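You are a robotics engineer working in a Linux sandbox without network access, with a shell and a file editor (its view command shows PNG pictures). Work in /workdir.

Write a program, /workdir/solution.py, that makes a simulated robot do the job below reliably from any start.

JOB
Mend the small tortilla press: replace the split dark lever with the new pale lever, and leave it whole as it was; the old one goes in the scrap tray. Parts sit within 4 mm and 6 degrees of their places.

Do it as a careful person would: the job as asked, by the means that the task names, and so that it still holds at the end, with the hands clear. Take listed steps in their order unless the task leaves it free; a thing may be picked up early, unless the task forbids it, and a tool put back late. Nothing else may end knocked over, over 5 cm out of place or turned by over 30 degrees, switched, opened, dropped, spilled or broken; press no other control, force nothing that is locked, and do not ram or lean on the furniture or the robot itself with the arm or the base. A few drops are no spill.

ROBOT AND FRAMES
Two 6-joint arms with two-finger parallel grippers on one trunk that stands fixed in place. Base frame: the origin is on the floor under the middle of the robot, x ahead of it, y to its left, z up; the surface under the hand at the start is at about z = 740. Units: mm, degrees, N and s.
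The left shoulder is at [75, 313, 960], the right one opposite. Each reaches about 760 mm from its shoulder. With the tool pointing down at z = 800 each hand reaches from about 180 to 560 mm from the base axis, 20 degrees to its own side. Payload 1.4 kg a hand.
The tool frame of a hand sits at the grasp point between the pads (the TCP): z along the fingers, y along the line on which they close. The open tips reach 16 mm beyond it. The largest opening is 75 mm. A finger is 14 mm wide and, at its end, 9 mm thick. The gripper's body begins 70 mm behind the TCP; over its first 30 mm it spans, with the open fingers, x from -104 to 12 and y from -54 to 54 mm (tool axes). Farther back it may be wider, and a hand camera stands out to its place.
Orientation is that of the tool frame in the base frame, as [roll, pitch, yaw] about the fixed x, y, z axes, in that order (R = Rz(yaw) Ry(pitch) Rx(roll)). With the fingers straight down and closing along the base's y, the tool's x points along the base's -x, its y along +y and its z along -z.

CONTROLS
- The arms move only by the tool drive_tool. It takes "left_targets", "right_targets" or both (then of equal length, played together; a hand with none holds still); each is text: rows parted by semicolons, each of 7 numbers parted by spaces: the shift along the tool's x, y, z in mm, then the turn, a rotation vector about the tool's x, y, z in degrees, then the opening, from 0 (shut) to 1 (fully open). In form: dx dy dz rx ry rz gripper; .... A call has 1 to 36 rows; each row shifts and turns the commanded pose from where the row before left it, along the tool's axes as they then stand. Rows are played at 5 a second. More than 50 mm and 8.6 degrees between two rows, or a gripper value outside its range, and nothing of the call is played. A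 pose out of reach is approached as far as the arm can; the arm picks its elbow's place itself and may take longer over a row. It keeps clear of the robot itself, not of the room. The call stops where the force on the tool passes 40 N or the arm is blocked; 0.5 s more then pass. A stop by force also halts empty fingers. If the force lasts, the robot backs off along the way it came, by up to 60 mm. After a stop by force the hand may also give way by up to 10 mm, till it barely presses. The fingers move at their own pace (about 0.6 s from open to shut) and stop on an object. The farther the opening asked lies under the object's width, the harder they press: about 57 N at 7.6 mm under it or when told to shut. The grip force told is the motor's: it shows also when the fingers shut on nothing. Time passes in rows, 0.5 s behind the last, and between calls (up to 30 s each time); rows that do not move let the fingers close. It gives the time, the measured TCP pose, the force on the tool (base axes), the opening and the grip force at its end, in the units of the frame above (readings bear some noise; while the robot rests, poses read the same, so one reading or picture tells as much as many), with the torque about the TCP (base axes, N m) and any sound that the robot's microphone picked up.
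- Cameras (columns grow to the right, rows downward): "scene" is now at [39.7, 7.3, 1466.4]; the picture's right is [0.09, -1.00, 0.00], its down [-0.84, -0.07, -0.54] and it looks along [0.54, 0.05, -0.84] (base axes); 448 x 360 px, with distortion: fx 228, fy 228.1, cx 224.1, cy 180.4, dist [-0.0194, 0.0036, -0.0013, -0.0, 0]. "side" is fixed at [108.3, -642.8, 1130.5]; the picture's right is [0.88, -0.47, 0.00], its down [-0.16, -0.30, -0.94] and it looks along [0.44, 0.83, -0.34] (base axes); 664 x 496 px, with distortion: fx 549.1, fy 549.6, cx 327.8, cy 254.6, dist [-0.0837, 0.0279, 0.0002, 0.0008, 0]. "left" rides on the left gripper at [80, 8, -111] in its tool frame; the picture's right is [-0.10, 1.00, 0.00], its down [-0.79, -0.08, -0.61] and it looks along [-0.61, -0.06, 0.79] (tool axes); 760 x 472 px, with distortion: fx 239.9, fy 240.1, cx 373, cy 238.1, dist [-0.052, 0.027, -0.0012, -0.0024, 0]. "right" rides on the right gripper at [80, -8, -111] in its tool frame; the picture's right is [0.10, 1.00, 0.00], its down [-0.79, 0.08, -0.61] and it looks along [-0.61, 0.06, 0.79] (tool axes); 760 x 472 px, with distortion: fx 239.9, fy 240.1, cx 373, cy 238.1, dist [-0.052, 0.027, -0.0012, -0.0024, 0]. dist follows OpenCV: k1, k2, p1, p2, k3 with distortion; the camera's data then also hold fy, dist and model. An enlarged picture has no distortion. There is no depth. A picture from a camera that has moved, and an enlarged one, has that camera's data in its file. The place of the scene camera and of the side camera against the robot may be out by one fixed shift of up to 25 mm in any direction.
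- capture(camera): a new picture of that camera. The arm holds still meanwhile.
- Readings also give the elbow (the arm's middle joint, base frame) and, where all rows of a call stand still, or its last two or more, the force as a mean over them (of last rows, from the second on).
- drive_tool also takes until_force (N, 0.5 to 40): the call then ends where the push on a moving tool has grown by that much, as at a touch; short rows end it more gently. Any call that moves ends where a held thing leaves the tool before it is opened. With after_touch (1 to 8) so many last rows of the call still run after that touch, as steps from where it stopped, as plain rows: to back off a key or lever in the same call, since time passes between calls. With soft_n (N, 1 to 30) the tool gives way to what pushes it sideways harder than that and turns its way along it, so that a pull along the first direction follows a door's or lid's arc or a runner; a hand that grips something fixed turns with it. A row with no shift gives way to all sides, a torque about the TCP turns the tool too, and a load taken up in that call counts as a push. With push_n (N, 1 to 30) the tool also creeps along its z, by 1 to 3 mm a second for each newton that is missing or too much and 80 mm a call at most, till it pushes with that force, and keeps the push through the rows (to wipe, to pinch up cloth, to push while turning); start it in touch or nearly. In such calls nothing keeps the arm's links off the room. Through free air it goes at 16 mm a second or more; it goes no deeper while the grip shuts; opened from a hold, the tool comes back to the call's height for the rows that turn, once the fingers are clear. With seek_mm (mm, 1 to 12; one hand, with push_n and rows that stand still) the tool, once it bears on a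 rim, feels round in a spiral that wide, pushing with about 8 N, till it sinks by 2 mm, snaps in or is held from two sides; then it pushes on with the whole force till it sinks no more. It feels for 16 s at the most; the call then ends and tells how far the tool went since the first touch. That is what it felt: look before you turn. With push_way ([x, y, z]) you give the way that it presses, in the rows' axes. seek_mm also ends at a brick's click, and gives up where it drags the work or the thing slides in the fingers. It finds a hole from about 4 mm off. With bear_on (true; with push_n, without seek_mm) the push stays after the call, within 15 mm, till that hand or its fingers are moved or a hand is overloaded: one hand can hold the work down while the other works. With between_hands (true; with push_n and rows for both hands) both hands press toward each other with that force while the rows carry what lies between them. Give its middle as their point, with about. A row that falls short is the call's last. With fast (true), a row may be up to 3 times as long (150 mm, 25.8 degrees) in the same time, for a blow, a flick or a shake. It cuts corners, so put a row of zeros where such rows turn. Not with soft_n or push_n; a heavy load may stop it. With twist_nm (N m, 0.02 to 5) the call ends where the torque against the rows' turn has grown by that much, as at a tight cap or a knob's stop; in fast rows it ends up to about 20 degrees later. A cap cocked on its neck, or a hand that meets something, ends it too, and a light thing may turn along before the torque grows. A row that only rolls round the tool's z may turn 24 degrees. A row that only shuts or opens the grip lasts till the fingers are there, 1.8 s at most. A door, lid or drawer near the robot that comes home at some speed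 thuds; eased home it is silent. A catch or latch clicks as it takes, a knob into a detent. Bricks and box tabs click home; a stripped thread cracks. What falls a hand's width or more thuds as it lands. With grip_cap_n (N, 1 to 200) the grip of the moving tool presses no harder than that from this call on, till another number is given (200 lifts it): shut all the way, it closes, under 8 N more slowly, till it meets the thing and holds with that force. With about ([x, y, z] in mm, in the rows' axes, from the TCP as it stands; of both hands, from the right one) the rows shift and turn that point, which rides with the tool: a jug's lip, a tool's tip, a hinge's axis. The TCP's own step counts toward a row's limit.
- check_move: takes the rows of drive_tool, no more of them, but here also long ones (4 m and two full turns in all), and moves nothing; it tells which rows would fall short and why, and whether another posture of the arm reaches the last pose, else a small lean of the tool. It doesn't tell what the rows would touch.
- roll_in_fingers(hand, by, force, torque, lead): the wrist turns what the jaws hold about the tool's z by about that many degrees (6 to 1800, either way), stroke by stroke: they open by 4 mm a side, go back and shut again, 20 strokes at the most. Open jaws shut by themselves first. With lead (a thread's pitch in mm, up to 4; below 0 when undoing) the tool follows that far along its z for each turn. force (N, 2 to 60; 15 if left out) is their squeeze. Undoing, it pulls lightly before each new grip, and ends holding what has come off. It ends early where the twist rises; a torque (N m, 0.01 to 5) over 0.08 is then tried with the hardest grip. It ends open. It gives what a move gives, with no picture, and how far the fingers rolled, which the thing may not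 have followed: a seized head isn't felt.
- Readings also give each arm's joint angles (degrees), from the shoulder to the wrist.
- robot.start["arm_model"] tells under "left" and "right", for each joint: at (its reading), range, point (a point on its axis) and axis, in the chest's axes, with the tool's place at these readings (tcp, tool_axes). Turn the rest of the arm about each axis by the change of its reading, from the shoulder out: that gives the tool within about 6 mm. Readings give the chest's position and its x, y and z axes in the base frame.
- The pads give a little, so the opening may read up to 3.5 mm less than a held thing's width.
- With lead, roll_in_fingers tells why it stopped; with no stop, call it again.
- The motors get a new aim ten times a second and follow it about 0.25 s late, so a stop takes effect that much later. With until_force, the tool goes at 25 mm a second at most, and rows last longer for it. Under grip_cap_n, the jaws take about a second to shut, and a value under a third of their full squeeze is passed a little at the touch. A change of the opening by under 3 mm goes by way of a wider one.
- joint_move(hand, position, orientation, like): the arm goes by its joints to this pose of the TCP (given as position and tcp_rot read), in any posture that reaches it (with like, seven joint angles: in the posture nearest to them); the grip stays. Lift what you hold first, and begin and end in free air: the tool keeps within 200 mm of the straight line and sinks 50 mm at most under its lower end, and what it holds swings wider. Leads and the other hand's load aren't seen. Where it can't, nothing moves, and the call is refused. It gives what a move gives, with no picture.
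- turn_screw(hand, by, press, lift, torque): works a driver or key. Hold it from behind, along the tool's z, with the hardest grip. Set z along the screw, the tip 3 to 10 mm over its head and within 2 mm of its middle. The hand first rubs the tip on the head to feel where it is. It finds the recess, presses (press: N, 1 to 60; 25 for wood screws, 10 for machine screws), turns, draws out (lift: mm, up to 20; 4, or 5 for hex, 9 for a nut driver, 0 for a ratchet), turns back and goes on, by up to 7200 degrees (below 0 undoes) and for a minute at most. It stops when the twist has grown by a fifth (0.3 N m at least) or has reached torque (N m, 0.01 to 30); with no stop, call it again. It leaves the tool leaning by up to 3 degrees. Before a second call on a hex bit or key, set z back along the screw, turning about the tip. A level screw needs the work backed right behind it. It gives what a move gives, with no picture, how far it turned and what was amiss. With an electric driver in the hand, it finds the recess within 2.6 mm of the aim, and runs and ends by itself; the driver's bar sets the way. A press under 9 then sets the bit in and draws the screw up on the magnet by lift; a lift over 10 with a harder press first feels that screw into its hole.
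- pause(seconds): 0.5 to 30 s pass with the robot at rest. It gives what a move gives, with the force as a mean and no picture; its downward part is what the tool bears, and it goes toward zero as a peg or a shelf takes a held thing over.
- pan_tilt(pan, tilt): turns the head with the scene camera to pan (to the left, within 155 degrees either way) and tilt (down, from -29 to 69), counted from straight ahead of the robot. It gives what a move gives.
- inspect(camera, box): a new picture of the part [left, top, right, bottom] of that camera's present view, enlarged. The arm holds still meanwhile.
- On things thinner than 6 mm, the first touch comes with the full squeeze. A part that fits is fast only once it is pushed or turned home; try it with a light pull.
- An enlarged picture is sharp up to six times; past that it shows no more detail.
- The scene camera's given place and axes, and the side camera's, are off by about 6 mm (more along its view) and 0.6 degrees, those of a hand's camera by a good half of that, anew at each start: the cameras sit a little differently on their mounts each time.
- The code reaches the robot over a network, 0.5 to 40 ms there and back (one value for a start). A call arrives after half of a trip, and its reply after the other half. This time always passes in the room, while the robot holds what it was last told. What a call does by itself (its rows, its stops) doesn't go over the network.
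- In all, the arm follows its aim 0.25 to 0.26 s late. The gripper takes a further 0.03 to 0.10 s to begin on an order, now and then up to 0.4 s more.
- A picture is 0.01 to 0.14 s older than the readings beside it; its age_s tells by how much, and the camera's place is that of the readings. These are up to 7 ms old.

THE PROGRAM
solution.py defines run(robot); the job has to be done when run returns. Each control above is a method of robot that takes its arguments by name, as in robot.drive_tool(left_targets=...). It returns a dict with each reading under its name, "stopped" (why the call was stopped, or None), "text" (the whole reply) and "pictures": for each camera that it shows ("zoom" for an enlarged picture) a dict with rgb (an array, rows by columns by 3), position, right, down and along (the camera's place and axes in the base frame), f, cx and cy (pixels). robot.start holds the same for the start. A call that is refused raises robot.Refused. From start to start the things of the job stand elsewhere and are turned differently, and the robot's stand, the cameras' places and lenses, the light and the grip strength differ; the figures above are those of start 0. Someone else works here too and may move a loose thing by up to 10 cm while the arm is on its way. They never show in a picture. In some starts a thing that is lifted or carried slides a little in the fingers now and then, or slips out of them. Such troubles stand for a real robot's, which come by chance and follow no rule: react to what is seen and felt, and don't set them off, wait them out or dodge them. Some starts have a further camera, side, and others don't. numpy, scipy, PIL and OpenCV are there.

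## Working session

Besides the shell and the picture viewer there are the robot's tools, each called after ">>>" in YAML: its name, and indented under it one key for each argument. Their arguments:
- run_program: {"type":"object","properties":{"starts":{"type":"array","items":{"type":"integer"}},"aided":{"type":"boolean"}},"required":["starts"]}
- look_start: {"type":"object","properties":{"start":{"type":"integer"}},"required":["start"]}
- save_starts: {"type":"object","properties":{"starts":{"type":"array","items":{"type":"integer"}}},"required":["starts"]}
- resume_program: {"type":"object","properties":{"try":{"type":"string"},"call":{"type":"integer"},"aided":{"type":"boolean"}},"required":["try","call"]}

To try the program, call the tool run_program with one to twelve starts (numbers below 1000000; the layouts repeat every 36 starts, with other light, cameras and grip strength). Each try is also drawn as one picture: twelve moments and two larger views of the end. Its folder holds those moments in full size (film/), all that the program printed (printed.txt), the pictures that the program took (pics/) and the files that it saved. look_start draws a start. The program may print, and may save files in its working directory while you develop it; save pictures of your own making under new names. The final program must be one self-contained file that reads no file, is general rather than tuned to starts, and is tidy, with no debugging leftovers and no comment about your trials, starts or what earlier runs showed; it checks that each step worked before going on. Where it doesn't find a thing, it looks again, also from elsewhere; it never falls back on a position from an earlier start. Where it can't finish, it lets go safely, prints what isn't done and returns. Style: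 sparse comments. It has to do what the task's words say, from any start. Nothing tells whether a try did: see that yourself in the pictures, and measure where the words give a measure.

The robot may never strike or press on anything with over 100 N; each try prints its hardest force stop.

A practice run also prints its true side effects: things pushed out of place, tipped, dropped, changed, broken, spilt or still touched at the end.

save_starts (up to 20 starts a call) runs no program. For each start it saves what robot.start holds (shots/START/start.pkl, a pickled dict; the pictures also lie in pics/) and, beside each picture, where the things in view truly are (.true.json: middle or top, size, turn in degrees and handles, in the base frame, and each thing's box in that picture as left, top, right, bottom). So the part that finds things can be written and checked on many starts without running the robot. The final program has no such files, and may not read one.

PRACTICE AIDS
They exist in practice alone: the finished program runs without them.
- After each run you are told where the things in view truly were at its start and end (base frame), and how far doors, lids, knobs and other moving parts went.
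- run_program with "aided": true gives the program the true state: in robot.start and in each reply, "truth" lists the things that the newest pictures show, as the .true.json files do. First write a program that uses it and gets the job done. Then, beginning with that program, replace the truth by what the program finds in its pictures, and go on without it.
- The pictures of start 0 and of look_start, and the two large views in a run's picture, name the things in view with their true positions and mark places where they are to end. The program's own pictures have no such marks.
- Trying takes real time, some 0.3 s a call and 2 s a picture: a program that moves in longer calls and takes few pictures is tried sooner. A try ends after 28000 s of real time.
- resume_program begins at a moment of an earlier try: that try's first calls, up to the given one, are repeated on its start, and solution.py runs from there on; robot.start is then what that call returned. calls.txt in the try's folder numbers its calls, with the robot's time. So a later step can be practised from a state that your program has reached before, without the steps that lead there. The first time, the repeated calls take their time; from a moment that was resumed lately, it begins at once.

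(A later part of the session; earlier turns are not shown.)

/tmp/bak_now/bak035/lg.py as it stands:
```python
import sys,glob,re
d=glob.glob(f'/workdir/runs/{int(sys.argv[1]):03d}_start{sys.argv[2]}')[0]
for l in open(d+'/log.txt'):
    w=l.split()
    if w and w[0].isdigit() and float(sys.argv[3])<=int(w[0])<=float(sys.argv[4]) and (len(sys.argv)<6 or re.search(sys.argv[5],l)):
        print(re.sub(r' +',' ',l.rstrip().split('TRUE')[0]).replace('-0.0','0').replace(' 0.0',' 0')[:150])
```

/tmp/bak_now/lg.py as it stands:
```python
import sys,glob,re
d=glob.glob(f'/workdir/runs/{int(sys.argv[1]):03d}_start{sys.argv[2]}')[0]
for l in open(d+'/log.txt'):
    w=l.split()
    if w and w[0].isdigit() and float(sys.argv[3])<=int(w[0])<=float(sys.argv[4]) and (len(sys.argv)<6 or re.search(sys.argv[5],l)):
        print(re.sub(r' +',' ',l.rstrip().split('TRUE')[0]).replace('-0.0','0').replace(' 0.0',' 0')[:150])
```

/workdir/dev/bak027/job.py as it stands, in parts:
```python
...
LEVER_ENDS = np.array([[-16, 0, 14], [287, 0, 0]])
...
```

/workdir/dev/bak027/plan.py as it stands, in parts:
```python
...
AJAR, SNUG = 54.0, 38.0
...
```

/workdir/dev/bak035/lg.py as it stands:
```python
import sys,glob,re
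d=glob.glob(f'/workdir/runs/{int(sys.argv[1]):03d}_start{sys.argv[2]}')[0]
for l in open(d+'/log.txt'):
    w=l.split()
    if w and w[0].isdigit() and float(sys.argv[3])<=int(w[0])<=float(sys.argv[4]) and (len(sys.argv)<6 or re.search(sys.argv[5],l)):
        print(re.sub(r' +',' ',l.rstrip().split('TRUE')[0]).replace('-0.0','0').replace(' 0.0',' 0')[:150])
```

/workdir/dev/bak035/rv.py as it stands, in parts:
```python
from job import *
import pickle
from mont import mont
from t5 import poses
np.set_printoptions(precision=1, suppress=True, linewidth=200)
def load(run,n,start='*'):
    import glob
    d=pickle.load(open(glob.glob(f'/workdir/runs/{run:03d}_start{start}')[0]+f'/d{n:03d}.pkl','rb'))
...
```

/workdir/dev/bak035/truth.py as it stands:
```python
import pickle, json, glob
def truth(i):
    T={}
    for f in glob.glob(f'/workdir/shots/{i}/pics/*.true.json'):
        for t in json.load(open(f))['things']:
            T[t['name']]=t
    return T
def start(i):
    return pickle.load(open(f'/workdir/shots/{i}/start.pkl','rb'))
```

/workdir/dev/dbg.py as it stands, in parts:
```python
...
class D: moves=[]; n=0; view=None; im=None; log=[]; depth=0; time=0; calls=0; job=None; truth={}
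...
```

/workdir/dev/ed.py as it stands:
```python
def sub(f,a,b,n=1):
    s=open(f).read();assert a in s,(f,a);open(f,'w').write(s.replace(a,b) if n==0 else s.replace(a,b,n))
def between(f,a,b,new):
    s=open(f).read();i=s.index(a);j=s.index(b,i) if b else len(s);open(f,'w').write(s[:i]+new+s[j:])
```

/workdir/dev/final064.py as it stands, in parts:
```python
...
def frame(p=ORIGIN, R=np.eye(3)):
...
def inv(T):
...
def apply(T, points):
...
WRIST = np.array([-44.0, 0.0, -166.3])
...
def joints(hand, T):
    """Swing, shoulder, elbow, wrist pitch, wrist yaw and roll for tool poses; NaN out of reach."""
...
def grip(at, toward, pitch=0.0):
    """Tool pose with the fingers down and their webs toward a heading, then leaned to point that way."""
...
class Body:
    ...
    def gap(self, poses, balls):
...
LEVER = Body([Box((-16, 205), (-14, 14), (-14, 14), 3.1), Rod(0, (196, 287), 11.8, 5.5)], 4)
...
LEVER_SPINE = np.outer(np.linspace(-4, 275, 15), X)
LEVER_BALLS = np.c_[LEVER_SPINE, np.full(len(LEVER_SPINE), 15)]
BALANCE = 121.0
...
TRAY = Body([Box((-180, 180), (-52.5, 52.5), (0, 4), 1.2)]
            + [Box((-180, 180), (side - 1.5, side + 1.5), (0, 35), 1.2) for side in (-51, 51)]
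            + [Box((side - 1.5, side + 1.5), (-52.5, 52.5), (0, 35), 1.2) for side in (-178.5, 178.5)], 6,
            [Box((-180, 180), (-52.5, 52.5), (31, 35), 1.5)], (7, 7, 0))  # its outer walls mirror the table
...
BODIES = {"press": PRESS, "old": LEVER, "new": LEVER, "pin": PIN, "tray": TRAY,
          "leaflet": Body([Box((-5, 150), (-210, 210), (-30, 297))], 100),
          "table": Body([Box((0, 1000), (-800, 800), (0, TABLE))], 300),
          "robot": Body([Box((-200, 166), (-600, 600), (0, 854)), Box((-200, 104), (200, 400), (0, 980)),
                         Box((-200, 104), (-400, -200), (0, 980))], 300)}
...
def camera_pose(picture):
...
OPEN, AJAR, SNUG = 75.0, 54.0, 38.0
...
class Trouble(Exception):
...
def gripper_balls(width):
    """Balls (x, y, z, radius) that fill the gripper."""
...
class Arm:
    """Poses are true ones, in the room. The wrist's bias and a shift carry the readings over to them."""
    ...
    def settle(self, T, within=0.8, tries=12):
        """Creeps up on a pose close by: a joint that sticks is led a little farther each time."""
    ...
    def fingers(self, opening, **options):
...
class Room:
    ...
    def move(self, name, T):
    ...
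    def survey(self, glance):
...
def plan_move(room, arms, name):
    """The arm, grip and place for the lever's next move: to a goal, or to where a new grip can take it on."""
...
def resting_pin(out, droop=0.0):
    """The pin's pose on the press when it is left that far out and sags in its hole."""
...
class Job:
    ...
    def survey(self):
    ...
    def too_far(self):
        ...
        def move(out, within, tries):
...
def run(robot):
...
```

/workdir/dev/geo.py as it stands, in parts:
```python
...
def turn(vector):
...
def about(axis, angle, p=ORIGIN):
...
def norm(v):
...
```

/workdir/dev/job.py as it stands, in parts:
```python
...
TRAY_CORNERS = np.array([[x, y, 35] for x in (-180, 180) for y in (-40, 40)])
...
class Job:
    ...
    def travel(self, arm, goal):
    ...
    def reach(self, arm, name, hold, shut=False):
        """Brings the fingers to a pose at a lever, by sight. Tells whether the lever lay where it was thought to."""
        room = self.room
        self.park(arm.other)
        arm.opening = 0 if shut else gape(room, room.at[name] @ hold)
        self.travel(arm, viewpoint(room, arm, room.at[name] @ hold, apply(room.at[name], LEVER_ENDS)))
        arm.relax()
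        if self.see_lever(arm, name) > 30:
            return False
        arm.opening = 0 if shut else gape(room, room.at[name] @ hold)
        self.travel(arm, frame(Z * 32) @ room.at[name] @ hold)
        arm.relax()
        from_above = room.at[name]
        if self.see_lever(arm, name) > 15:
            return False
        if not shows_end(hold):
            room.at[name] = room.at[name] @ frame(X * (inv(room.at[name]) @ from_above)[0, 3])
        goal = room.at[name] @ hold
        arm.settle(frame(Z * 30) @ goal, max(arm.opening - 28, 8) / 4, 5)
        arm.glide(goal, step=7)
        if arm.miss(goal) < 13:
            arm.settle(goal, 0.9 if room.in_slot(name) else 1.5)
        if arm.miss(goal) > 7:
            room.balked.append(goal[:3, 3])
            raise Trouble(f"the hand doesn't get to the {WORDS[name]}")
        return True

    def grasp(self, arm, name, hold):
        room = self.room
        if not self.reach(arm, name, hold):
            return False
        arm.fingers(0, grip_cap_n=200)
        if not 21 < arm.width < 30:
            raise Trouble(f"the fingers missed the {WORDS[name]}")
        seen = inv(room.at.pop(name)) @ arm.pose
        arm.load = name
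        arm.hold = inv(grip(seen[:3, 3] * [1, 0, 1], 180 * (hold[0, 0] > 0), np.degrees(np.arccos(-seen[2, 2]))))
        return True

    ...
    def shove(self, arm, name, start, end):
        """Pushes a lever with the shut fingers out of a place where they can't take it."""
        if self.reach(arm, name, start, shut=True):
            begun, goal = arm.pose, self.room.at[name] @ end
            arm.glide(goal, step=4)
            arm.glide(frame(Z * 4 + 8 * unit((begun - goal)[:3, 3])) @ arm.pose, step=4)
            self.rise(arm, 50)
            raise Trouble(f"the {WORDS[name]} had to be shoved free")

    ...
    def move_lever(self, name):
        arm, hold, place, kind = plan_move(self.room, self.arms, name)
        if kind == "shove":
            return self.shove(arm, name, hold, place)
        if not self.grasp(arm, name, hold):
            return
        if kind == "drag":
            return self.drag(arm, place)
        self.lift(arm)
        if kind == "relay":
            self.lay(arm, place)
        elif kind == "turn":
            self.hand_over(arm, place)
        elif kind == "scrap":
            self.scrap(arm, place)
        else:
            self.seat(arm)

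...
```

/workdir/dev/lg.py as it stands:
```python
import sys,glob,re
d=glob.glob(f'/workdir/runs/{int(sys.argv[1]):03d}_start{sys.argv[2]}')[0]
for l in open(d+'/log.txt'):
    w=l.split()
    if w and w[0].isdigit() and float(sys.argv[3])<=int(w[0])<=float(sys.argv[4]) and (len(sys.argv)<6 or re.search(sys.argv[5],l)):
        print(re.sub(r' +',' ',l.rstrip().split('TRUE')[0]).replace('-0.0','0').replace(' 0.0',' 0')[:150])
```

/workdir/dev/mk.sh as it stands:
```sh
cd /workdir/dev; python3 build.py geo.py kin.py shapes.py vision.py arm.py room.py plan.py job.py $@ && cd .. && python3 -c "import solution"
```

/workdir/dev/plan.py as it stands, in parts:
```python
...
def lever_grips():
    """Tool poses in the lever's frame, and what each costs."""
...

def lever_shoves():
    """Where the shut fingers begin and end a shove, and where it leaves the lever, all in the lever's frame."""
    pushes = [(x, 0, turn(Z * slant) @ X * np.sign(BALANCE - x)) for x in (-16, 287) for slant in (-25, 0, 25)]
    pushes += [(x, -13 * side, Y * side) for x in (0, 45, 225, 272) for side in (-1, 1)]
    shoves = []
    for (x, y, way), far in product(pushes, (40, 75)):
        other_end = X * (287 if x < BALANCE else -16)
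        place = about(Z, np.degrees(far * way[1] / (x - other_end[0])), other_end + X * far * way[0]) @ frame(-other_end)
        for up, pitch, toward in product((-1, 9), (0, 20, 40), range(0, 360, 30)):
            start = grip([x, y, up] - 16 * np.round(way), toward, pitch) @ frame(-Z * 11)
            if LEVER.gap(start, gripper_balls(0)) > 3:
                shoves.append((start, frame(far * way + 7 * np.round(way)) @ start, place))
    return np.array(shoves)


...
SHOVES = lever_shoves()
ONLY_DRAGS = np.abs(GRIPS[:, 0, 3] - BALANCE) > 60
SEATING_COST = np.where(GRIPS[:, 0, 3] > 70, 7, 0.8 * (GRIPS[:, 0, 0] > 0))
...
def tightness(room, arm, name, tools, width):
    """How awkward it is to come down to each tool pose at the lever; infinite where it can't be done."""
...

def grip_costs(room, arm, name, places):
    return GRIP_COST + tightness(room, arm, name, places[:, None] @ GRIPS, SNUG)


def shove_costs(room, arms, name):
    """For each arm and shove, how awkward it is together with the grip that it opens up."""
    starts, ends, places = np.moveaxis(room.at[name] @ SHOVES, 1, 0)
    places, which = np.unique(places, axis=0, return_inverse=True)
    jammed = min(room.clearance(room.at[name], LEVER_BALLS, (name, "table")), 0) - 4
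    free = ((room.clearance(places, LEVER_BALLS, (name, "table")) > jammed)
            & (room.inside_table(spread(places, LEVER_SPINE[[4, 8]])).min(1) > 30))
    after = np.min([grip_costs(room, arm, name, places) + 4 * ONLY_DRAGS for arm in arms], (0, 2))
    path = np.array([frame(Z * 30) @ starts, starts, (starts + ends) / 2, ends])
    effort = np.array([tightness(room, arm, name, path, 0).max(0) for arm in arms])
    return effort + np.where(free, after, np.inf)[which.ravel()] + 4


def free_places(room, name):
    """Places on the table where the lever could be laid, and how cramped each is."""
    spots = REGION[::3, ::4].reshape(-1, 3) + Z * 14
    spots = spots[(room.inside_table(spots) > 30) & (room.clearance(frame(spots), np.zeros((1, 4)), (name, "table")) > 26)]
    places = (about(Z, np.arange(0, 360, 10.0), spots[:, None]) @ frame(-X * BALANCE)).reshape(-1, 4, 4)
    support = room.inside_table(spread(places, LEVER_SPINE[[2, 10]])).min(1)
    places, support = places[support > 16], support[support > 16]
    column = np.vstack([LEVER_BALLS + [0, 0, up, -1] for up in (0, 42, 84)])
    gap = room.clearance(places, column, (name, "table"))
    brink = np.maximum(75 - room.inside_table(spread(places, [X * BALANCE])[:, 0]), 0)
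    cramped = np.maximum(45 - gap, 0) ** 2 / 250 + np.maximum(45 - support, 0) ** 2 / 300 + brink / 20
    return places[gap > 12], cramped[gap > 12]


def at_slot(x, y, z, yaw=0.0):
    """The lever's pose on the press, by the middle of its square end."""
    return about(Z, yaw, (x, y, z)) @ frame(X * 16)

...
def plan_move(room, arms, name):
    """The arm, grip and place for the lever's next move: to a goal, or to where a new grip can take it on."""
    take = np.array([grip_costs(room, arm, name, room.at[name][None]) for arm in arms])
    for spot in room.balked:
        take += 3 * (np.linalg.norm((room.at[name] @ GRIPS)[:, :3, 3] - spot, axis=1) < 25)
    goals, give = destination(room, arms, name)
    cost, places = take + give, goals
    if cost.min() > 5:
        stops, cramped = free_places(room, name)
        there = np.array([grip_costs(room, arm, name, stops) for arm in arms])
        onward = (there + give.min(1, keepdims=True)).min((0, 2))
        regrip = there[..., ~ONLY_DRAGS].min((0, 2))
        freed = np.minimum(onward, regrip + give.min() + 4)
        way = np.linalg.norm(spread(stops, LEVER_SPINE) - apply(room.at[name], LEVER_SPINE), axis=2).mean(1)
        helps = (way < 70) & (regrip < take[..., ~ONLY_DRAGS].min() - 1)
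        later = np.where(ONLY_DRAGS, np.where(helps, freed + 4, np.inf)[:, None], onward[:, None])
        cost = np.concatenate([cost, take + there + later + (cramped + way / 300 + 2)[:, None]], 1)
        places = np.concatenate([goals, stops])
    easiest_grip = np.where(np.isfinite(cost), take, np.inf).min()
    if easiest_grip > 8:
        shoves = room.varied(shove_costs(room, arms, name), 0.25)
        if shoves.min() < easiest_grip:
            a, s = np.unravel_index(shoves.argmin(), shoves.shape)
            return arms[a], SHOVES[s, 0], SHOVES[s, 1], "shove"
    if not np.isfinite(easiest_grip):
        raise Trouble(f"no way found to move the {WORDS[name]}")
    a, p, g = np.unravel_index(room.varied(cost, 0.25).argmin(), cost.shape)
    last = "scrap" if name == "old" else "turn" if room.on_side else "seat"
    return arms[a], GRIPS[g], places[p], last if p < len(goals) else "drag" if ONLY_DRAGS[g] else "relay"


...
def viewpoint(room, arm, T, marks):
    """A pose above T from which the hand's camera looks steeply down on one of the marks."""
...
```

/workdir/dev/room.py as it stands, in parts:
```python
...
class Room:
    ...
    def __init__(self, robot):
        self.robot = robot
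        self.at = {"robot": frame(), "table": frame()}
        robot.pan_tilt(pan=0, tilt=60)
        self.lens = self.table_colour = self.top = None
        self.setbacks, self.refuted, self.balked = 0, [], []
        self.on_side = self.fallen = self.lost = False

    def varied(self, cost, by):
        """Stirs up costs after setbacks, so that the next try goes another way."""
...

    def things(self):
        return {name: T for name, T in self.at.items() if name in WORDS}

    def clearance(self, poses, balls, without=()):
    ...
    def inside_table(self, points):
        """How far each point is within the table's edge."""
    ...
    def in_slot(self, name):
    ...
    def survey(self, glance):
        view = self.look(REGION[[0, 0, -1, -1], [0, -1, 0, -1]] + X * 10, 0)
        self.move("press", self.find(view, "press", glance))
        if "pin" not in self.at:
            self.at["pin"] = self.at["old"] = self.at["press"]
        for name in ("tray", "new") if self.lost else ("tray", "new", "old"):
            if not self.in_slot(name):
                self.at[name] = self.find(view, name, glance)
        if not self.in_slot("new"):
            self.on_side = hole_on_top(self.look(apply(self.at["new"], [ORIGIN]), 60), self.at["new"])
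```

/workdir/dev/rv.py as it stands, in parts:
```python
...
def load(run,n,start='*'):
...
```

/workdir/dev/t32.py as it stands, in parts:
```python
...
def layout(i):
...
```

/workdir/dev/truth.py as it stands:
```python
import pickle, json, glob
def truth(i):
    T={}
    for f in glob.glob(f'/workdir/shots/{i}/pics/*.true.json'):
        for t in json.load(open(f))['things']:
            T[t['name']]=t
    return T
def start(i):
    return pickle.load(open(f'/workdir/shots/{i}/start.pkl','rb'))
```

```bash
cd /workdir/dev; python3 lg.py 68 359 0 330 'hunt new|hunt tray' | head; cat > t65.py <<'E'
from rv import *
import json
from truth import start
st=start(0)
a=Arm(type('R',(),{'start':st})(),'left')
for n in (252,256,282,308,333,415):
    p=json.load(open(f'/workdir/runs/065_start359/pics/{n}_left.json'))
    T=camera_pose(p)@inv(a.mount);print(n,T[:3,3].round(),joints('left',T).round(),joints('left',frame(-Z*32)@T).round(),BODIES['robot'].gap(frame(-Z*32)@T,gripper_balls(AJAR)).round(), apply(frame(-Z*32)@T,WRIST).round())
print(st['arm_model']['left'])
E
python3 t65.py | cut -c1-900
```

```text
 262 7 hunt tray [ 341.9 -256.1 773. ] -179.6 [([362.0, -250.0, 757.0], -90.0)]
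 262 7 hunt new [ 327.6 -138.6 754. ] 15.5 [([346.0, -131.0, 754.0], 15.0)]
 262 8 hunt new [ 326.2 -138.6 754. ] 15.3 [([346.0, -131.0, 754.0], 15.0)]
 317 20 hunt tray [ 341.9 -256.1 773. ] -179.6 [([362.0, -250.0, 757.0], -90.0)]
 317 20 hunt new [ 327.7 -138.6 754. ] 15.4 [([346.0, -131.0, 754.0], 15.0)]
 317 21 hunt new [ 326.2 -138.6 754. ] 15.3 [([346.0, -131.0, 754.0], 15.0)]
252 [ 246. -126.  822.] [-56.  56.  62.  63. -16. -64.] [-56.  59.  65.  58. -16. -64.] 52.0 [329. -99. 938.]
256 [ 250. -170.  799.] [-62.  62.  52.  62.  -2. -71.] [-62.  65.  55.  57.  -2. -71.] 7.0 [ 294. -150.  932.]
282 [ 253. -172.  800.] [-62.  63.  50.  63.  -3. -71.] [-62.  65.  53.  57.  -3. -71.] 9.0 [ 298. -151.  933.]
308 [ 250. -168.  793.] [-62.  63.  51.  63.  -3. -71.] [-62.  66.  53.  58.  -3. -71.] 2.0 [ 296. -150.  926.]
333 [ 257. -170.  799.] [-62.  63.  50.  63.  -3. -70.] [-62.  66.  52.  58.  -3. -70.] 8.0 [ 301. -149.  931.]
415 [ 249. -143.  800.] [-61.  56.  64.  56.  -3. -64.] [-61.  58.  67.  51.  -3. -64.] 7.0 [ 294. -126.  934.]
{'at': [-41.63, 4.88, 0.0, 92.39, 82.97, 90.76, -40.77], 'range': [[-148.0, 173.0], [-88.0, 118.0], [0.0, 0.0], [2.0, 175.0], [-88.0, 88.0], [2.0, 178.0], [-118.0, 118.0]], 'point': [[60.0, 300.0, -40.9], [75.0, 313.3, 0.0], [75.0, 313.3, 0.0], [91.8, 328.2, 263.0], [279.1, 494.7, 291.5], [308.4, 520.7, 217.4], [278.4, 494.7, 182.2]], 'axis': [[0.0, 0.0, -1.0], [-0.6643, 0.7475, 0.0], [0.0, 0.0, 0.0], [-0.6643, 0.7475, 0.0], [-0.6643, 0.7475, 0.0], [0.7475, 0.6643, -0.0043], [0.012, -0.007, 0.9999]], 'slides': [False, False, False, False, False, False, False], 'tcp': [232.9, 495.0, 51.8], 'tool_axes': [[-0.9998, -0.0149, 0.0119], [-0.0149, 0.9999, 0.0072], [-0.012, 0.007, -0.9999]]}
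```

```bash
cd /workdir/dev; cat build.py; head -12 geo.py; cat > /tmp/p1.py <<'E'
import sys
sys.path.insert(0,'/workdir/dev')
from ed import *
between('plan.py','def lever_shoves():','ONLY_DRAGS =','''def shoves(body, pushes):
    """Where the shut fingers begin and end each push, and where it leaves the thing, all in the thing's frame."""
    found = []
    for (spot, stroke, place), pitch, toward in product(pushes, (0, 20, 40), range(0, 360, 30)):
        start = grip(spot, toward, pitch) @ frame(-Z * 11)
        if body.gap(start, gripper_balls(0)) > 3:
            found.append((start, frame(stroke) @ start, place))
    return np.array(found)


def lever_pushes():
    spots = [(x, 0, turn(Z * slant) @ X * np.sign(BALANCE - x)) for x in (-16, 287) for slant in (-25, 0, 25)]
    spots += [(x, -13 * side, Y * side) for x in (0, 45, 225, 272) for side in (-1, 1)]
    for (x, y, way), far, up in product(spots, (40, 75), (-1, 9)):
        other_end = X * (287 if x < BALANCE else -16)
        place = about(Z, np.degrees(far * way[1] / (x - other_end[0])), other_end + X * far * way[0]) @ frame(-other_end)
        yield [x, y, up] - 16 * np.round(way), far * way + 7 * np.round(way), place


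GRIPS, GRIP_COST = lever_grips()
SHOVES = {LEVER: shoves(LEVER, lever_pushes()),
          TRAY: shoves(TRAY, [((0, 35 * side, 23), Y * 35 * side, frame(Y * 24 * side)) for side in (-1, 1)])}
BETWEEN_PADS = np.array([[0, 0, -6, SNUG / 2]])
''')
between('plan.py','def grip_costs(','def free_places(','''def grip_costs(room, arm, name, places):
    tools = places[:, None] @ GRIPS
    alone = room.clearance(tools, BETWEEN_PADS, (name, "table")) > 0
    return np.where(alone, GRIP_COST + tightness(room, arm, name, tools, SNUG), np.inf)


def outlook(room, arms, name, pushed, place):
    """What a grip on the lever would cost once it, or the tray beside it, is shoved to that place."""
    if pushed == "tray":
        allowed = norm((place - room.tray_home)[:3, 3]) < 36
    else:
        now, then = room.clearance(np.array([room.at[name], place]), LEVER_BALLS, (name, "table"))
        allowed = then > min(now, 0) - 4 and room.inside_table(apply(place, LEVER_SPINE[[4, 8]])).min() > 30
    if not allowed:
        return np.inf
    later = copy(room)
    later.at = {**room.at, pushed: place}
    return np.min([grip_costs(later, arm, name, later.at[name][None]) + 4 * ONLY_DRAGS for arm in arms])


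def best_shove(room, arms, name, pushed):
    """The cost, arm, start and end of the shove that best opens up a grip on the lever."""
    options = SHOVES[BODIES[pushed]]
    starts, ends, places = np.moveaxis(room.at[pushed] @ options, 1, 0)
    places, which = np.unique(places, axis=0, return_inverse=True)
    after = np.array([outlook(room, arms, name, pushed, place) for place in places])[which.ravel()]
    path = np.array([frame(Z * 30) @ starts, *np.linspace(starts, ends, 9)])
    effort = np.array([tightness(room, arm, pushed, path, 0).max(0) for arm in arms])
    cost = room.varied(effort + after + room.balking(starts) + 4, 0.25)
    a, s = np.unravel_index(cost.argmin(), cost.shape)
    return cost[a, s], arms[a], *options[s, :2]


''')
sub('plan.py','''    take = np.array([grip_costs(room, arm, name, room.at[name][None]) for arm in arms])
    for spot in room.balked:
        take += 3 * (np.linalg.norm((room.at[name] @ GRIPS)[:, :3, 3] - spot, axis=1) < 25)
''','''    take = np.array([grip_costs(room, arm, name, room.at[name][None]) for arm in arms]) + room.balking(room.at[name] @ GRIPS)
''')
between('plan.py','    if easiest_grip > 8:','    if not np.isfinite(easiest_grip)','''    if easiest_grip > 8:
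        pushes = {"shove": best_shove(room, arms, name, name), "make room": best_shove(room, arms, name, "tray")}
        kind = min(pushes, key=lambda kind: pushes[kind][0])
        if pushes[kind][0] < easiest_grip:
            return *pushes[kind][1:], kind
''')
sub('room.py','self.lens = self.table_colour = self.top = None','self.lens = self.table_colour = self.top = self.tray_home = None')
sub('room.py','''    def things(self):''','''    def balking(self, tools):
        """A cost for tool poses near those at which the fingers have failed."""
        return sum(3 * (np.linalg.norm(tools[..., :3, 3] - spot, axis=-1) < 25) for spot in self.balked)

    def things(self):''')
sub('room.py','''        if not self.in_slot("new"):
            self.on_side''','''        if self.tray_home is None:
            self.tray_home = self.at["tray"]
        if not self.in_slot("new"):
            self.on_side''')
sub('job.py','''        goal = room.at[name] @ hold
        arm.settle(frame(Z * 30) @ goal, max''','''        goal = room.at[name] @ hold
        room.balked.append(goal[:3, 3])
        arm.settle(frame(Z * 30) @ goal, max''')
sub('job.py','''            room.balked.append(goal[:3, 3])
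            raise Trouble(f"the hand doesn't get''','''            raise Trouble(f"the hand doesn't get''')
sub('job.py','''        seen = inv(room.at.pop(name)) @ arm.pose
''','''        room.balked.pop()
        seen = inv(room.at.pop(name)) @ arm.pose
''')
sub('job.py','''"""Brings the fingers to a pose at a lever, by sight. Tells whether the lever lay where it was thought to."""''','''"""Brings the fingers to a pose at a lever or the tray, by sight. Tells whether it lay where it was thought to."""''')
sub('job.py','''        self.travel(arm, viewpoint(room, arm, room.at[name] @ hold, apply(room.at[name], LEVER_ENDS)))
''','''        marks = apply(room.at[name], TRAY_CORNERS if name == "tray" else LEVER_ENDS)
        self.travel(arm, viewpoint(room, arm, room.at[name] @ hold, marks))
''')
sub('job.py','''"""Pushes a lever with the shut fingers out of a place where they can't take it."""''','''"""Pushes a lever that can't be taken, or the tray that it lies against, with the shut fingers."""''')
sub('job.py','had to be shoved free','had to be shoved aside')
sub('job.py','''        if kind == "shove":
            return self.shove(arm, name, hold, place)''','''        if kind in ("shove", "make room"):
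            return self.shove(arm, name if kind == "shove" else "tray", hold, place)''')
E
python3 /tmp/p1.py
```

```text
import sys,re
out=[]
mods=[m[:-3] for m in sys.argv[1:]]
for f in sys.argv[1:]:
    s=open('/workdir/dev/'+f).read()
    s=''.join(l for l in s.splitlines(True) if not re.match(r'from (%s) import \*'%'|'.join(mods),l))
    out.append(s.strip('\n'))
open('/workdir/solution.py','w').write('\n\n\n'.join(out)+'\n')
from contextlib import suppress
from itertools import product

import cv2
import numpy as np
from scipy.spatial.transform import Rotation

X, Y, Z = np.eye(3)
ORIGIN = np.zeros(3)


# ---------------------------------------------------------------- frames
```

```bash
cd /workdir/dev; sed -i 's/^from contextlib import suppress$/from contextlib import suppress\nfrom copy import copy/' geo.py; cat rv.py | head -8; sed -i 's/^    m.at,m.top=pickle.load(open(f,.rb.))$/&;m.tray_home=m.at["tray"]/' t32.py
cat > t66.py <<'E'
from t32 import *
import sys,time
from multiprocessing import Pool
def one(i):
    j=layout(i);m=j.room
    if j.too_far(): m.move('press',frame(-26*m.at['press'][:3,1])@m.at['press'])
    m.at['pin']=m.at['press']@resting_pin(56)
    g=np.random.default_rng(i);out=[];tray=m.at['tray']
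    side=np.sign(apply(inv(tray),m.at['press'][:3,3])[1])
    for k in range(int(sys.argv[1])):
        name='new';m.at['tray']=tray
        m.at['old']=tray@frame((0,g.normal()*3,18))@frame(-LEVER.middle)
        yaw=g.normal()*2*(k%2);gap=g.uniform(-3,8)
        T=tray@about(Z,yaw+180*(g.random()<0.3),(g.uniform(-50,50),side*(66.5+gap+150*abs(np.radians(yaw))),14))@frame(-LEVER.middle)
        m.at[name]=T;s='';t=time.time()
        for n in range(5):
            try: a,h,pl,kind=plan_move(m,j.arms,name)
            except Trouble: s+='X';break
            s+={'shove':'S','drag':'D','relay':'r','make room':'T'}.get(kind,'.')
            if kind in('shove','make room'):
                w=name if kind=='shove' else 'tray';SH=SHOVES[BODIES[w]]
                P=SH[(np.abs(SH[:,0]-h).sum((1,2))+np.abs(SH[:,1]-pl).sum((1,2))).argmin(),2];m.at[w]=m.at[w]@P
            elif kind in('drag','relay'): m.at[name]=pl
            else: break
        out.append((i,s,round(gap),round(yaw,1),round(time.time()-t)))
    return out
if __name__=='__main__':
    print({k is LEVER:len(v) for k,v in SHOVES.items()});t=time.time()
    R=sum(Pool(2).map(one,[i for i in range(36) if i!=30]),[])
    from collections import Counter
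    print(Counter(r[1] for r in R),time.time()-t,max(r[4] for r in R))
    for r in R:
        if 'X' in r[1] or 'S' in r[1] or '.' not in r[1]: print(r)
E
timeout 560 python3 t66.py 2
```

```text
from job import *
import pickle
from mont import mont
from t5 import poses
np.set_printoptions(precision=1, suppress=True, linewidth=200)
def load(run,n,start='*'):
    import glob
    d=pickle.load(open(glob.glob(f'/workdir/runs/{run:03d}_start{start}')[0]+f'/d{n:03d}.pkl','rb'))
{True: 1698, False: 44}
```

```bash
cd /workdir/dev; pkill -f t66.py; cat > t67.py <<'E'
from t66 import *
import cProfile,pstats
sys.argv=['',2]
cProfile.run('print(one(35))','/tmp/prof');pstats.Stats('/tmp/prof').sort_stats('cumtime').print_stats('plan.py|room.py',8)
E
timeout 300 python3 t67.py | cut -c1-150 | tail -16
```

```text
   Ordered by: cumulative time
   List reduced from 323 to 21 due to restriction <'plan.py|room.py'>
   List reduced from 21 to 8 due to restriction <8>

   ncalls  tottime  percall  cumtime  percall filename:lineno(function)
        4    0.006    0.001   14.522    3.631 /workdir/dev/plan.py:169(plan_move)
      244    0.933    0.004   11.183    0.046 /workdir/dev/room.py:42(clearance)
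       92    0.155    0.002    9.942    0.108 /workdir/dev/plan.py:63(tightness)
       84    0.105    0.001    9.906    0.118 /workdir/dev/plan.py:73(grip_costs)
       92    0.001    0.000    8.387    0.091 /workdir/dev/plan.py:52(clearance)
        4    0.005    0.001    2.835    0.709 /workdir/dev/plan.py:93(best_shove)
        2    0.015    0.008    2.416    1.208 /workdir/dev/plan.py:106(free_places)
       60    0.005    0.000    0.798    0.013 /workdir/dev/plan.py:79(outlook)
```

```bash
cd /workdir/dev; (OMP_NUM_THREADS=1 OPENBLAS_NUM_THREADS=1 nohup python3 t66.py 2 > /tmp/t66.out 2>&1 &) ; sh mk.sh dbg.py
```

```text
(no output)
```

>>> resume_program:
  try: "065_start359"
  call: 174
  aided: true

```text
start 359: the program ran to its end; ended at 700 s after 164 calls; force stops 1, the hardest at 40 N; side effects: none; picture: runs/069_start359/film.png
truly, at the start (base frame, mm): small tortilla press middle [357.0, 62.0, 798.0], turned -83.0 degrees; new pale lever middle [351.0, -132.0, 754.0], turned -5.0 degrees; red-knobbed pivot pin middle [334.0, 180.0, 838.0], turned -83.0 degrees; split dark lever middle [359.0, 47.0, 838.0], turned -83.0 degrees; mend tray top [362.0, -250.0, 744.0], turned -90.0 degrees; scrap tray middle [362.0, -250.0, 757.0], turned -90.0 degrees; small tortilla press lid middle [354.0, 70.0, 797.0], turned to -0.0 degrees (shut 0.0, open 105.0)
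truly, at the end (base frame, mm): small tortilla press middle [357.0, 62.0, 798.0], turned -83.0 degrees; new pale lever middle [359.0, 47.0, 838.0], turned -83.0 degrees; red-knobbed pivot pin middle [334.0, 180.0, 838.0], turned -83.0 degrees; split dark lever middle [367.0, -229.0, 758.0], turned -176.0 degrees; mend tray top [369.0, -224.0, 744.0], turned -86.0 degrees; scrap tray middle [369.0, -224.0, 757.0], turned -86.0 degrees
truly, parts that move: small tortilla press lid turns from 0 (shut) to 105 (open) degrees: -0 at the start, -0 to -0 on the way, -0 at the end
t458 check_pivot Setback: the dark lever isn't between the cheeks.
Done: the pale lever is pinned in the press and the dark one lies in the scrap tray.
```

```bash
cd /workdir/dev; cat /tmp/t66.out; python3 lg.py 69 359 400 700 'plan|hunt new|hunt tray|!!|STOP'
```

```text
{True: 1698, False: 44}
 402 9 hunt tray [ 351.4 -230.1 773. ] 3.9 [([369.0, -224.0, 757.0], -86.0)]
 402 9 hunt new [ 332.6 -126.9 754. ] 9.8 [([351.0, -120.0, 754.0], 9.0)]
 402 10 hunt new [ 331. -126.7 754. ] 9.7 [([351.0, -120.0, 754.0], 9.0)]
 458 23 !! check_pivot Trouble("the dark lever isn't between the cheeks")
 468 27 hunt tray [ 351.5 -230. 773. ] 3.9 [([369.0, -224.0, 757.0], -86.0)]
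 468 27 hunt new [ 332.3 -127. 754. ] 9.8 [([351.0, -120.0, 754.0], 9.0)]
 468 28 hunt new [ 331. -126.7 754. ] 9.7 [([351.0, -120.0, 754.0], 9.0)]
 493 37 plan left x 62.0 tw 0 p 0 from [ 198.6 -149.2 754. ] 10 to [324.2 174.5 838. ] -83 seat
 694 163 hunt tray [ 351.5 -230. 773. ] 3.9 [([369.0, -224.0, 757.0], -86.0)]
```

```bash
cd /workdir/dev; cat /tmp/t66.out; cat > e20.py <<'E'
from dbg import *
_work=Job.work
def _work2(j):
    m=j.room;j.survey()
    for k in range(3):
        L=m.at['new'];side=np.sign(apply(inv(L),m.at['tray'][:3,3])[1])
        gap=abs(apply(inv(m.at['tray']),apply(L,X*BALANCE))[1])-66.5
        if gap<2: break
        S=np.array([grip([BALANCE+dx,-29*side,6],t,p)@frame(-Z*11) for t in range(0,360,30) for p in (0,20,40) for dx in (-10,10)])
        S=S[LEVER.gap(S,gripper_balls(0))>3];E=frame(Y*side*(gap+10))@S
        c=np.array([tightness(m,a,'new',L@np.array([frame(Z*30)@S,S,E]),0).max(0) for a in j.arms])
        a,s=np.unravel_index(c.argmin(),c.shape)
        with suppress(Trouble): j.shove(j.arms[a],'new',S[s],E[s])
        j.survey()
    m.tray_home=m.at['tray'];m.balked.clear()
    print('\nSET gap %.0f'%(abs(apply(inv(m.at['tray']),apply(m.at['new'],X*BALANCE))[1])-66.5),D.truth['scrap tray']['centre'])
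    _work(j)
Job.work=_work2
E
sh mk.sh dbg.py e20.py
```

```text
{True: 1698, False: 44}
```

>>> run_program:
  starts: [395,398,374,380,401,384]
  aided: true

```text
start 395: the program ran to its end; ended at 579 s after 277 calls; force stops 0; side effects: none; picture: runs/070_start395/film.png
truly, at the start (base frame, mm): small tortilla press middle [357.0, 62.0, 798.0], turned -83.0 degrees; new pale lever middle [351.0, -132.0, 754.0], turned -5.0 degrees; red-knobbed pivot pin middle [334.0, 180.0, 838.0], turned -83.0 degrees; split dark lever middle [359.0, 47.0, 838.0], turned -83.0 degrees; mend tray top [362.0, -250.0, 744.0], turned -90.0 degrees; small tortilla press lid middle [354.0, 70.0, 797.0], turned to -0.0 degrees (shut 0.0, open 105.0); scrap tray middle [362.0, -250.0, 757.0], turned -90.0 degrees; leaflet middle [695.0, 48.0, 873.0], turned -85.0 degrees
truly, at the end (base frame, mm): small tortilla press middle [357.0, 62.0, 798.0], turned -83.0 degrees; new pale lever middle [360.0, 47.0, 838.0], turned -83.0 degrees; red-knobbed pivot pin middle [333.0, 180.0, 838.0], turned -83.0 degrees; split dark lever middle [360.0, -275.0, 758.0], turned -178.0 degrees; mend tray top [361.0, -273.0, 744.0], turned -89.0 degrees; scrap tray middle [361.0, -273.0, 757.0], turned -89.0 degrees
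truly, parts that move: small tortilla press lid turns from 0 (shut) to 105 (open) degrees: -0 at the start, -0 to -0 on the way, -0 at the end
t98 shove 
SET gap 1 [362.0, -250.0, 757.0]
t174 slide_pin Setback: the pin takes the press along.
t296 shove Setback: the scrap tray had to be shoved aside.
Done: the pale lever is pinned in the press and the dark one lies in the scrap tray.

start 398: the program ran to its end; ended at 506 s after 247 calls; force stops 0; side effects: none; picture: runs/070_start398/film.png
truly, at the start (base frame, mm): small tortilla press middle [336.0, 95.0, 798.0], turned -125.0 degrees; new pale lever middle [329.0, -152.0, 754.0], turned -4.0 degrees; red-knobbed pivot pin middle [398.0, 198.0, 838.0], turned -125.0 degrees; split dark lever middle [327.0, 83.0, 838.0], turned -125.0 degrees; mend tray top [362.0, -250.0, 744.0], turned -90.0 degrees; small tortilla press lid middle [339.0, 103.0, 797.0], turned to -0.0 degrees (shut 0.0, open 105.0); scrap tray middle [362.0, -250.0, 757.0], turned -90.0 degrees; leaflet middle [655.0, 66.0, 873.0], turned -88.0 degrees
truly, at the end (base frame, mm): small tortilla press middle [336.0, 95.0, 798.0], turned -125.0 degrees; new pale lever middle [328.0, 82.0, 838.0], turned -125.0 degrees; red-knobbed pivot pin middle [399.0, 198.0, 838.0], turned -125.0 degrees; split dark lever middle [361.0, -273.0, 758.0], turned 179.0 degrees; mend tray top [363.0, -273.0, 744.0], turned -91.0 degrees; scrap tray middle [363.0, -273.0, 757.0], turned -91.0 degrees; small tortilla press lid middle [339.0, 103.0, 797.0], turned to -0.0 degrees (shut 0.0, open 105.0)
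truly, parts that move: small tortilla press lid turns from 0 (shut) to 105 (open) degrees: -0 at the start, -0 to -0 on the way, -0 at the end
t86 shove 
SET gap 0 [362.0, -250.0, 757.0]
t245 shove Setback: the scrap tray had to be shoved aside.
Done: the pale lever is pinned in the press and the dark one lies in the scrap tray.

start 374: the program ran to its end; ended at 634 s after 331 calls; force stops 0; side effects: none; picture: runs/070_start374/film.png
truly, at the start (base frame, mm): small tortilla press middle [434.0, 12.0, 798.0], turned -83.0 degrees; new pale lever middle [424.0, -181.0, 754.0], turned -3.0 degrees; red-knobbed pivot pin middle [410.0, 130.0, 838.0], turned -83.0 degrees; split dark lever middle [436.0, -3.0, 838.0], turned -83.0 degrees; mend tray top [412.0, -300.0, 744.0], turned -90.0 degrees; small tortilla press lid middle [431.0, 20.0, 797.0], turned to -0.0 degrees (shut 0.0, open 105.0); scrap tray middle [412.0, -300.0, 757.0], turned -90.0 degrees; leaflet middle [733.0, 16.0, 873.0], turned -100.0 degrees
truly, at the end (base frame, mm): small tortilla press middle [433.0, 12.0, 798.0], turned -82.0 degrees; new pale lever middle [434.0, -3.0, 838.0], turned -82.0 degrees; red-knobbed pivot pin middle [409.0, 130.0, 838.0], turned -82.0 degrees; split dark lever middle [416.0, -323.0, 758.0], turned -179.0 degrees; mend tray top [413.0, -322.0, 744.0], turned -90.0 degrees; scrap tray middle [413.0, -322.0, 757.0], turned -90.0 degrees
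truly, parts that move: small tortilla press lid turns from 0 (shut) to 105 (open) degrees: -0 at the start, -0 to -0 on the way, -0 at the end
t95 shove 
SET gap 1 [412.0, -300.0, 757.0]
t269 shove Setback: the scrap tray had to be shoved aside.
t543 slide_pin Setback: the pin sticks.
Done: the pale lever is pinned in the press and the dark one lies in the scrap tray.

start 380: the program ran to its end; ended at 814 s after 367 calls; force stops 0; side effects: none; picture: runs/070_start380/film.png
truly, at the start (base frame, mm): small tortilla press middle [371.0, 204.0, 798.0], turned -147.0 degrees; new pale lever middle [397.0, -59.0, 754.0], turned -9.0 degrees; red-knobbed pivot pin middle [467.0, 276.0, 838.0], turned -147.0 degrees; split dark lever middle [358.0, 195.0, 838.0], turned -147.0 degrees; mend tray top [362.0, -200.0, 744.0], turned -90.0 degrees; small tortilla press lid middle [376.0, 210.0, 797.0], turned to -0.0 degrees (shut 0.0, open 105.0); scrap tray middle [362.0, -200.0, 757.0], turned -90.0 degrees
truly, at the end (base frame, mm): small tortilla press middle [371.0, 204.0, 798.0], turned -147.0 degrees; new pale lever middle [358.0, 194.0, 838.0], turned -147.0 degrees; red-knobbed pivot pin middle [467.0, 276.0, 838.0], turned -147.0 degrees; split dark lever middle [362.0, -223.0, 758.0], turned -180.0 degrees; mend tray top [364.0, -226.0, 744.0], turned -91.0 degrees; small tortilla press lid middle [376.0, 210.0, 797.0], turned to -0.0 degrees (shut 0.0, open 105.0); scrap tray middle [364.0, -226.0, 757.0], turned -91.0 degrees
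truly, parts that move: small tortilla press lid turns from 0 (shut) to 105 (open) degrees: -0 at the start, -0 to -0 on the way, -0 at the end
t75 shove t125 shove t171 shove 
SET gap 2 [362.0, -200.0, 757.0]
t373 shove Setback: the scrap tray had to be shoved aside.
t500 grasp Setback: the left arm fell short: out of reach.
Done: the pale lever is pinned in the press and the dark one lies in the scrap tray.

start 401: the program ran to its end; ended at 705 s after 350 calls; force stops 0; side effects: none; picture: runs/070_start401/film.png
truly, at the start (base frame, mm): small tortilla press middle [525.0, 35.0, 798.0], turned -65.0 degrees; new pale lever middle [562.0, -180.0, 754.0], turned -4.0 degrees; red-knobbed pivot pin middle [465.0, 140.0, 838.0], turned -65.0 degrees; split dark lever middle [531.0, 21.0, 838.0], turned -65.0 degrees; mend tray top [562.0, -300.0, 744.0], turned -90.0 degrees; scrap tray middle [562.0, -300.0, 757.0], turned -90.0 degrees; small tortilla press lid middle [519.0, 42.0, 797.0], turned to -0.0 degrees (shut 0.0, open 105.0)
truly, at the end (base frame, mm): small tortilla press middle [525.0, 35.0, 798.0], turned -65.0 degrees; new pale lever middle [532.0, 21.0, 838.0], turned -65.0 degrees; red-knobbed pivot pin middle [466.0, 140.0, 838.0], turned -64.0 degrees; split dark lever middle [565.0, -319.0, 758.0], turned -1.0 degrees; mend tray top [563.0, -319.0, 744.0], turned -91.0 degrees; scrap tray middle [563.0, -319.0, 757.0], turned -91.0 degrees
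truly, parts that move: small tortilla press lid turns from 0 (shut) to 105 (open) degrees: -0 at the start, -0 to -0 on the way, -0 at the end
t80 shove 
SET gap 2 [562.0, -300.0, 757.0]
t280 shove Setback: the scrap tray had to be shoved aside.
t403 seat Setback: the left arm fell short: stopped in row 8 (left hand): the held thing left the tool; the commanded pose is now the measured one.
Done: the pale lever is pinned in the press and the dark one lies in the scrap tray.

start 384: the program ran to its end; ended at 797 s after 398 calls; force stops 0; side effects: none; picture: runs/070_start384/film.png
truly, at the start (base frame, mm): small tortilla press middle [558.0, 182.0, 798.0], turned -101.0 degrees; new pale lever middle [506.0, -64.0, 754.0], turned 170.0 degrees; red-knobbed pivot pin middle [574.0, 301.0, 838.0], turned -101.0 degrees; split dark lever middle [555.0, 167.0, 838.0], turned -101.0 degrees; mend tray top [512.0, -200.0, 744.0], turned -90.0 degrees; scrap tray middle [512.0, -200.0, 757.0], turned -90.0 degrees; small tortilla press lid middle [558.0, 190.0, 797.0], turned to -0.0 degrees (shut 0.0, open 105.0)
truly, at the end (base frame, mm): small tortilla press middle [533.0, 187.0, 798.0], turned -102.0 degrees; new pale lever middle [530.0, 172.0, 838.0], turned -102.0 degrees; red-knobbed pivot pin middle [549.0, 307.0, 838.0], turned -101.0 degrees; split dark lever middle [519.0, -221.0, 758.0], turned 178.0 degrees; mend tray top [513.0, -223.0, 744.0], turned -91.0 degrees; scrap tray middle [513.0, -223.0, 757.0], turned -91.0 degrees
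truly, parts that move: small tortilla press lid turns from 0 (shut) to 105 (open) degrees: -0 at the start, -0 to 1.1 on the way, -0 at the end
t75 shove t105 shove t153 shove 
SET gap 1 [512.0, -200.0, 757.0]
t342 scrap Setback: the right arm fell short: stopped in row 13 (right hand): the held thing left the tool; the commanded pose is now the measured one.
t473 shove Setback: the scrap tray had to be shoved aside.
Done: the pale lever is pinned in the press and the dark one lies in the scrap tray.
```

```bash
cd /workdir/dev; cat /tmp/t66.out; for s in 395 398 374 380 401 384; do echo $s; python3 lg.py 70 $s 0 2000 'plan|STOP' | cut -c1-120; done
```

```text
{True: 1698, False: 44}
Counter({'Tr.': 50, 'T.': 17, 'r.': 1, 'Sr.': 1, 'D.': 1}) 744.0615334510803 53
(22, 'Sr.', 6, 1.9, 13)
395
 208 84 plan right x 120.0 tw 180 p 24 from [354.7 163.1 837.9] -83 to [ 505.6 -270.3 758. ] 179 scrap
 264 111 plan right x -8.353810036126575e-16 tw 0 p 20 from [ 221.4 -199.3 754. ] -1 to [ -0. -73.8 33.3] -90 make room
 328 138 plan right x 120.0 tw 0 p 17 from [ 220.4 -200. 754. ] -1 to [ 299. -180. 754.] 0 relay
 377 159 plan left x 62.0 tw 0 p 24 from [ 299. -180. 754.] 0 to [355.7 161.9 838. ] -84 seat
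398
 166 73 plan right x 120.0 tw 180 p 24 from [400.2 188.2 837.9] -126 to [ 489.5 -258.2 758. ] 180 scrap
 221 97 plan right x 0 tw 0 p 0 from [ 184.9 -190. 754. ] 0 to [ 0. -70. 34.] 180 make room
 275 123 plan right x 120.0 tw 0 p 10 from [ 184.5 -190.6 754. ] 0 to [ 270.2 -160.5 754. ] 30 relay
 327 147 plan left x 62.0 tw 0 p 17 from [ 270.2 -160.5 754. ] 30 to [400.3 187.5 838. ] -126 seat
374
 186 85 plan right x 120.0 tw 180 p 24 from [419.7 110.9 837.9] -83 to [ 543.5 -324.5 758. ] -180 scrap
 237 109 plan right x 0 tw 0 p 0 from [ 286.8 -255.9 754. ] 0 to [ 0. -70. 34.] 180 make room
 301 139 plan right x 120.0 tw 0 p 17 from [ 285.1 -256.9 754. ] 0 to [ 360.5 -244.8 754. ] 120 relay
 354 161 plan right x 62.0 tw 180 p 24 from [ 360.5 -244.8 754. ] 120 to [420.5 111.7 838. ] -84 seat
380
 274 122 plan right x 160.0 tw 180 p 30 from [461.9 278.6 837.9] -147 to [ 487.6 -187.6 758. ] -180 scrap
 339 150 plan right x 0 tw 180 p 0 from [ 175.1 -118.3 754. ] -1 to [ 0. 70. 34.] 0 make room
 409 178 plan right x 120.0 tw 0 p 10 from [ 174.7 -118.6 754. ] -1 to [ 225.2 -100.5 754. ] 30 relay
 473 200 plan left x 62.0 tw 180 p 17 from [ 225.2 -100.5 754. ] 30 to [461.3 278. 838. ] -147 seat
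 538 226 plan left x 120.0 tw 0 p 17 from [ 208.5 -101.8 754. ] 28 to [225.2 -80.5 754. ] 30 relay
 591 247 plan left x 62.0 tw 180 p 24 from [225.2 -80.5 754. ] 30 to [461.3 278.1 838. ] -147 seat
401
 160 75 plan left x 80.0 tw 0 p 30 from [480.6 133.4 837.9] -65 to [ 345.8 -139. 754. ] -10 relay
 201 98 plan right x 120.0 tw 0 p 24 from [ 345.8 -139. 754. ] -10 to [ 436.8 -310.1 758. ] 0 scrap
 251 122 plan right x 3.7622215765823555 tw 180 p 20 from [ 436.2 -243.2 754. ] 0 to [ 3.8 70. 33.3] 0 make room
 311 150 plan right x 120.0 tw 0 p 17 from [ 434.9 -243.9 754. ] 1 to [ 345.8 -159. 754. ] -10 relay
 365 177 plan left x 62.0 tw 0 p 30 from [ 345.8 -159. 754. ] -10 to [481.4 134.5 838. ] -65 seat
 402 193 STOPPED stopped in row 8 (left hand): the held thing left the tool; the commanded pose is now the measured one 
 437 207 plan right x 160.0 tw 0 p 17 from [ 354.5 -147. 754. ] -14 to [362.5 96.7 949.3] -30 turn
 457 211 plan right x 160.0 tw 0 p 17 from [ 416.4 -173. 755.8] -16 to [362.5 96.7 949.3] -30 turn
 530 247 plan left x 62.0 tw 0 p 24 from [357.2 -27.3 754. ] -50 to [481.7 133.6 838. ] -65 seat
384
 262 124 plan left x 120.0 tw 0 p 17 from [583.6 300.8 838.1] -102 to [390. 261. 754.] -90 relay
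 306 145 plan right x 120.0 tw 180 p 24 from [390. 261. 754.] -90 to [ 669.8 -203.2 758. ] -180 scrap
 341 160 STOPPED stopped in row 13 (right hand): the held thing left the tool; the commanded pose is now the measured on
 375 175 plan right x 120.0 tw 180 p 24 from [394.9 199.5 754. ] -80 to [ 669.9 -203.2 758. ] -180 scrap
 430 200 plan right x -7.070663706551933 tw 0 p 40 from [ 660.9 -137. 754. ] -180 to [ -7.1 -70. 31.4] 180 make room
 503 231 plan right x 120.0 tw 180 p 17 from [ 662.4 -137.8 754. ] -180 to [578.7 -81.4 754. ] 160 relay
 557 253 plan left x 62.0 tw 180 p 24 from [578.7 -81.4 754. ] 160 to [582.4 301.2 838. ] -102 seat
```

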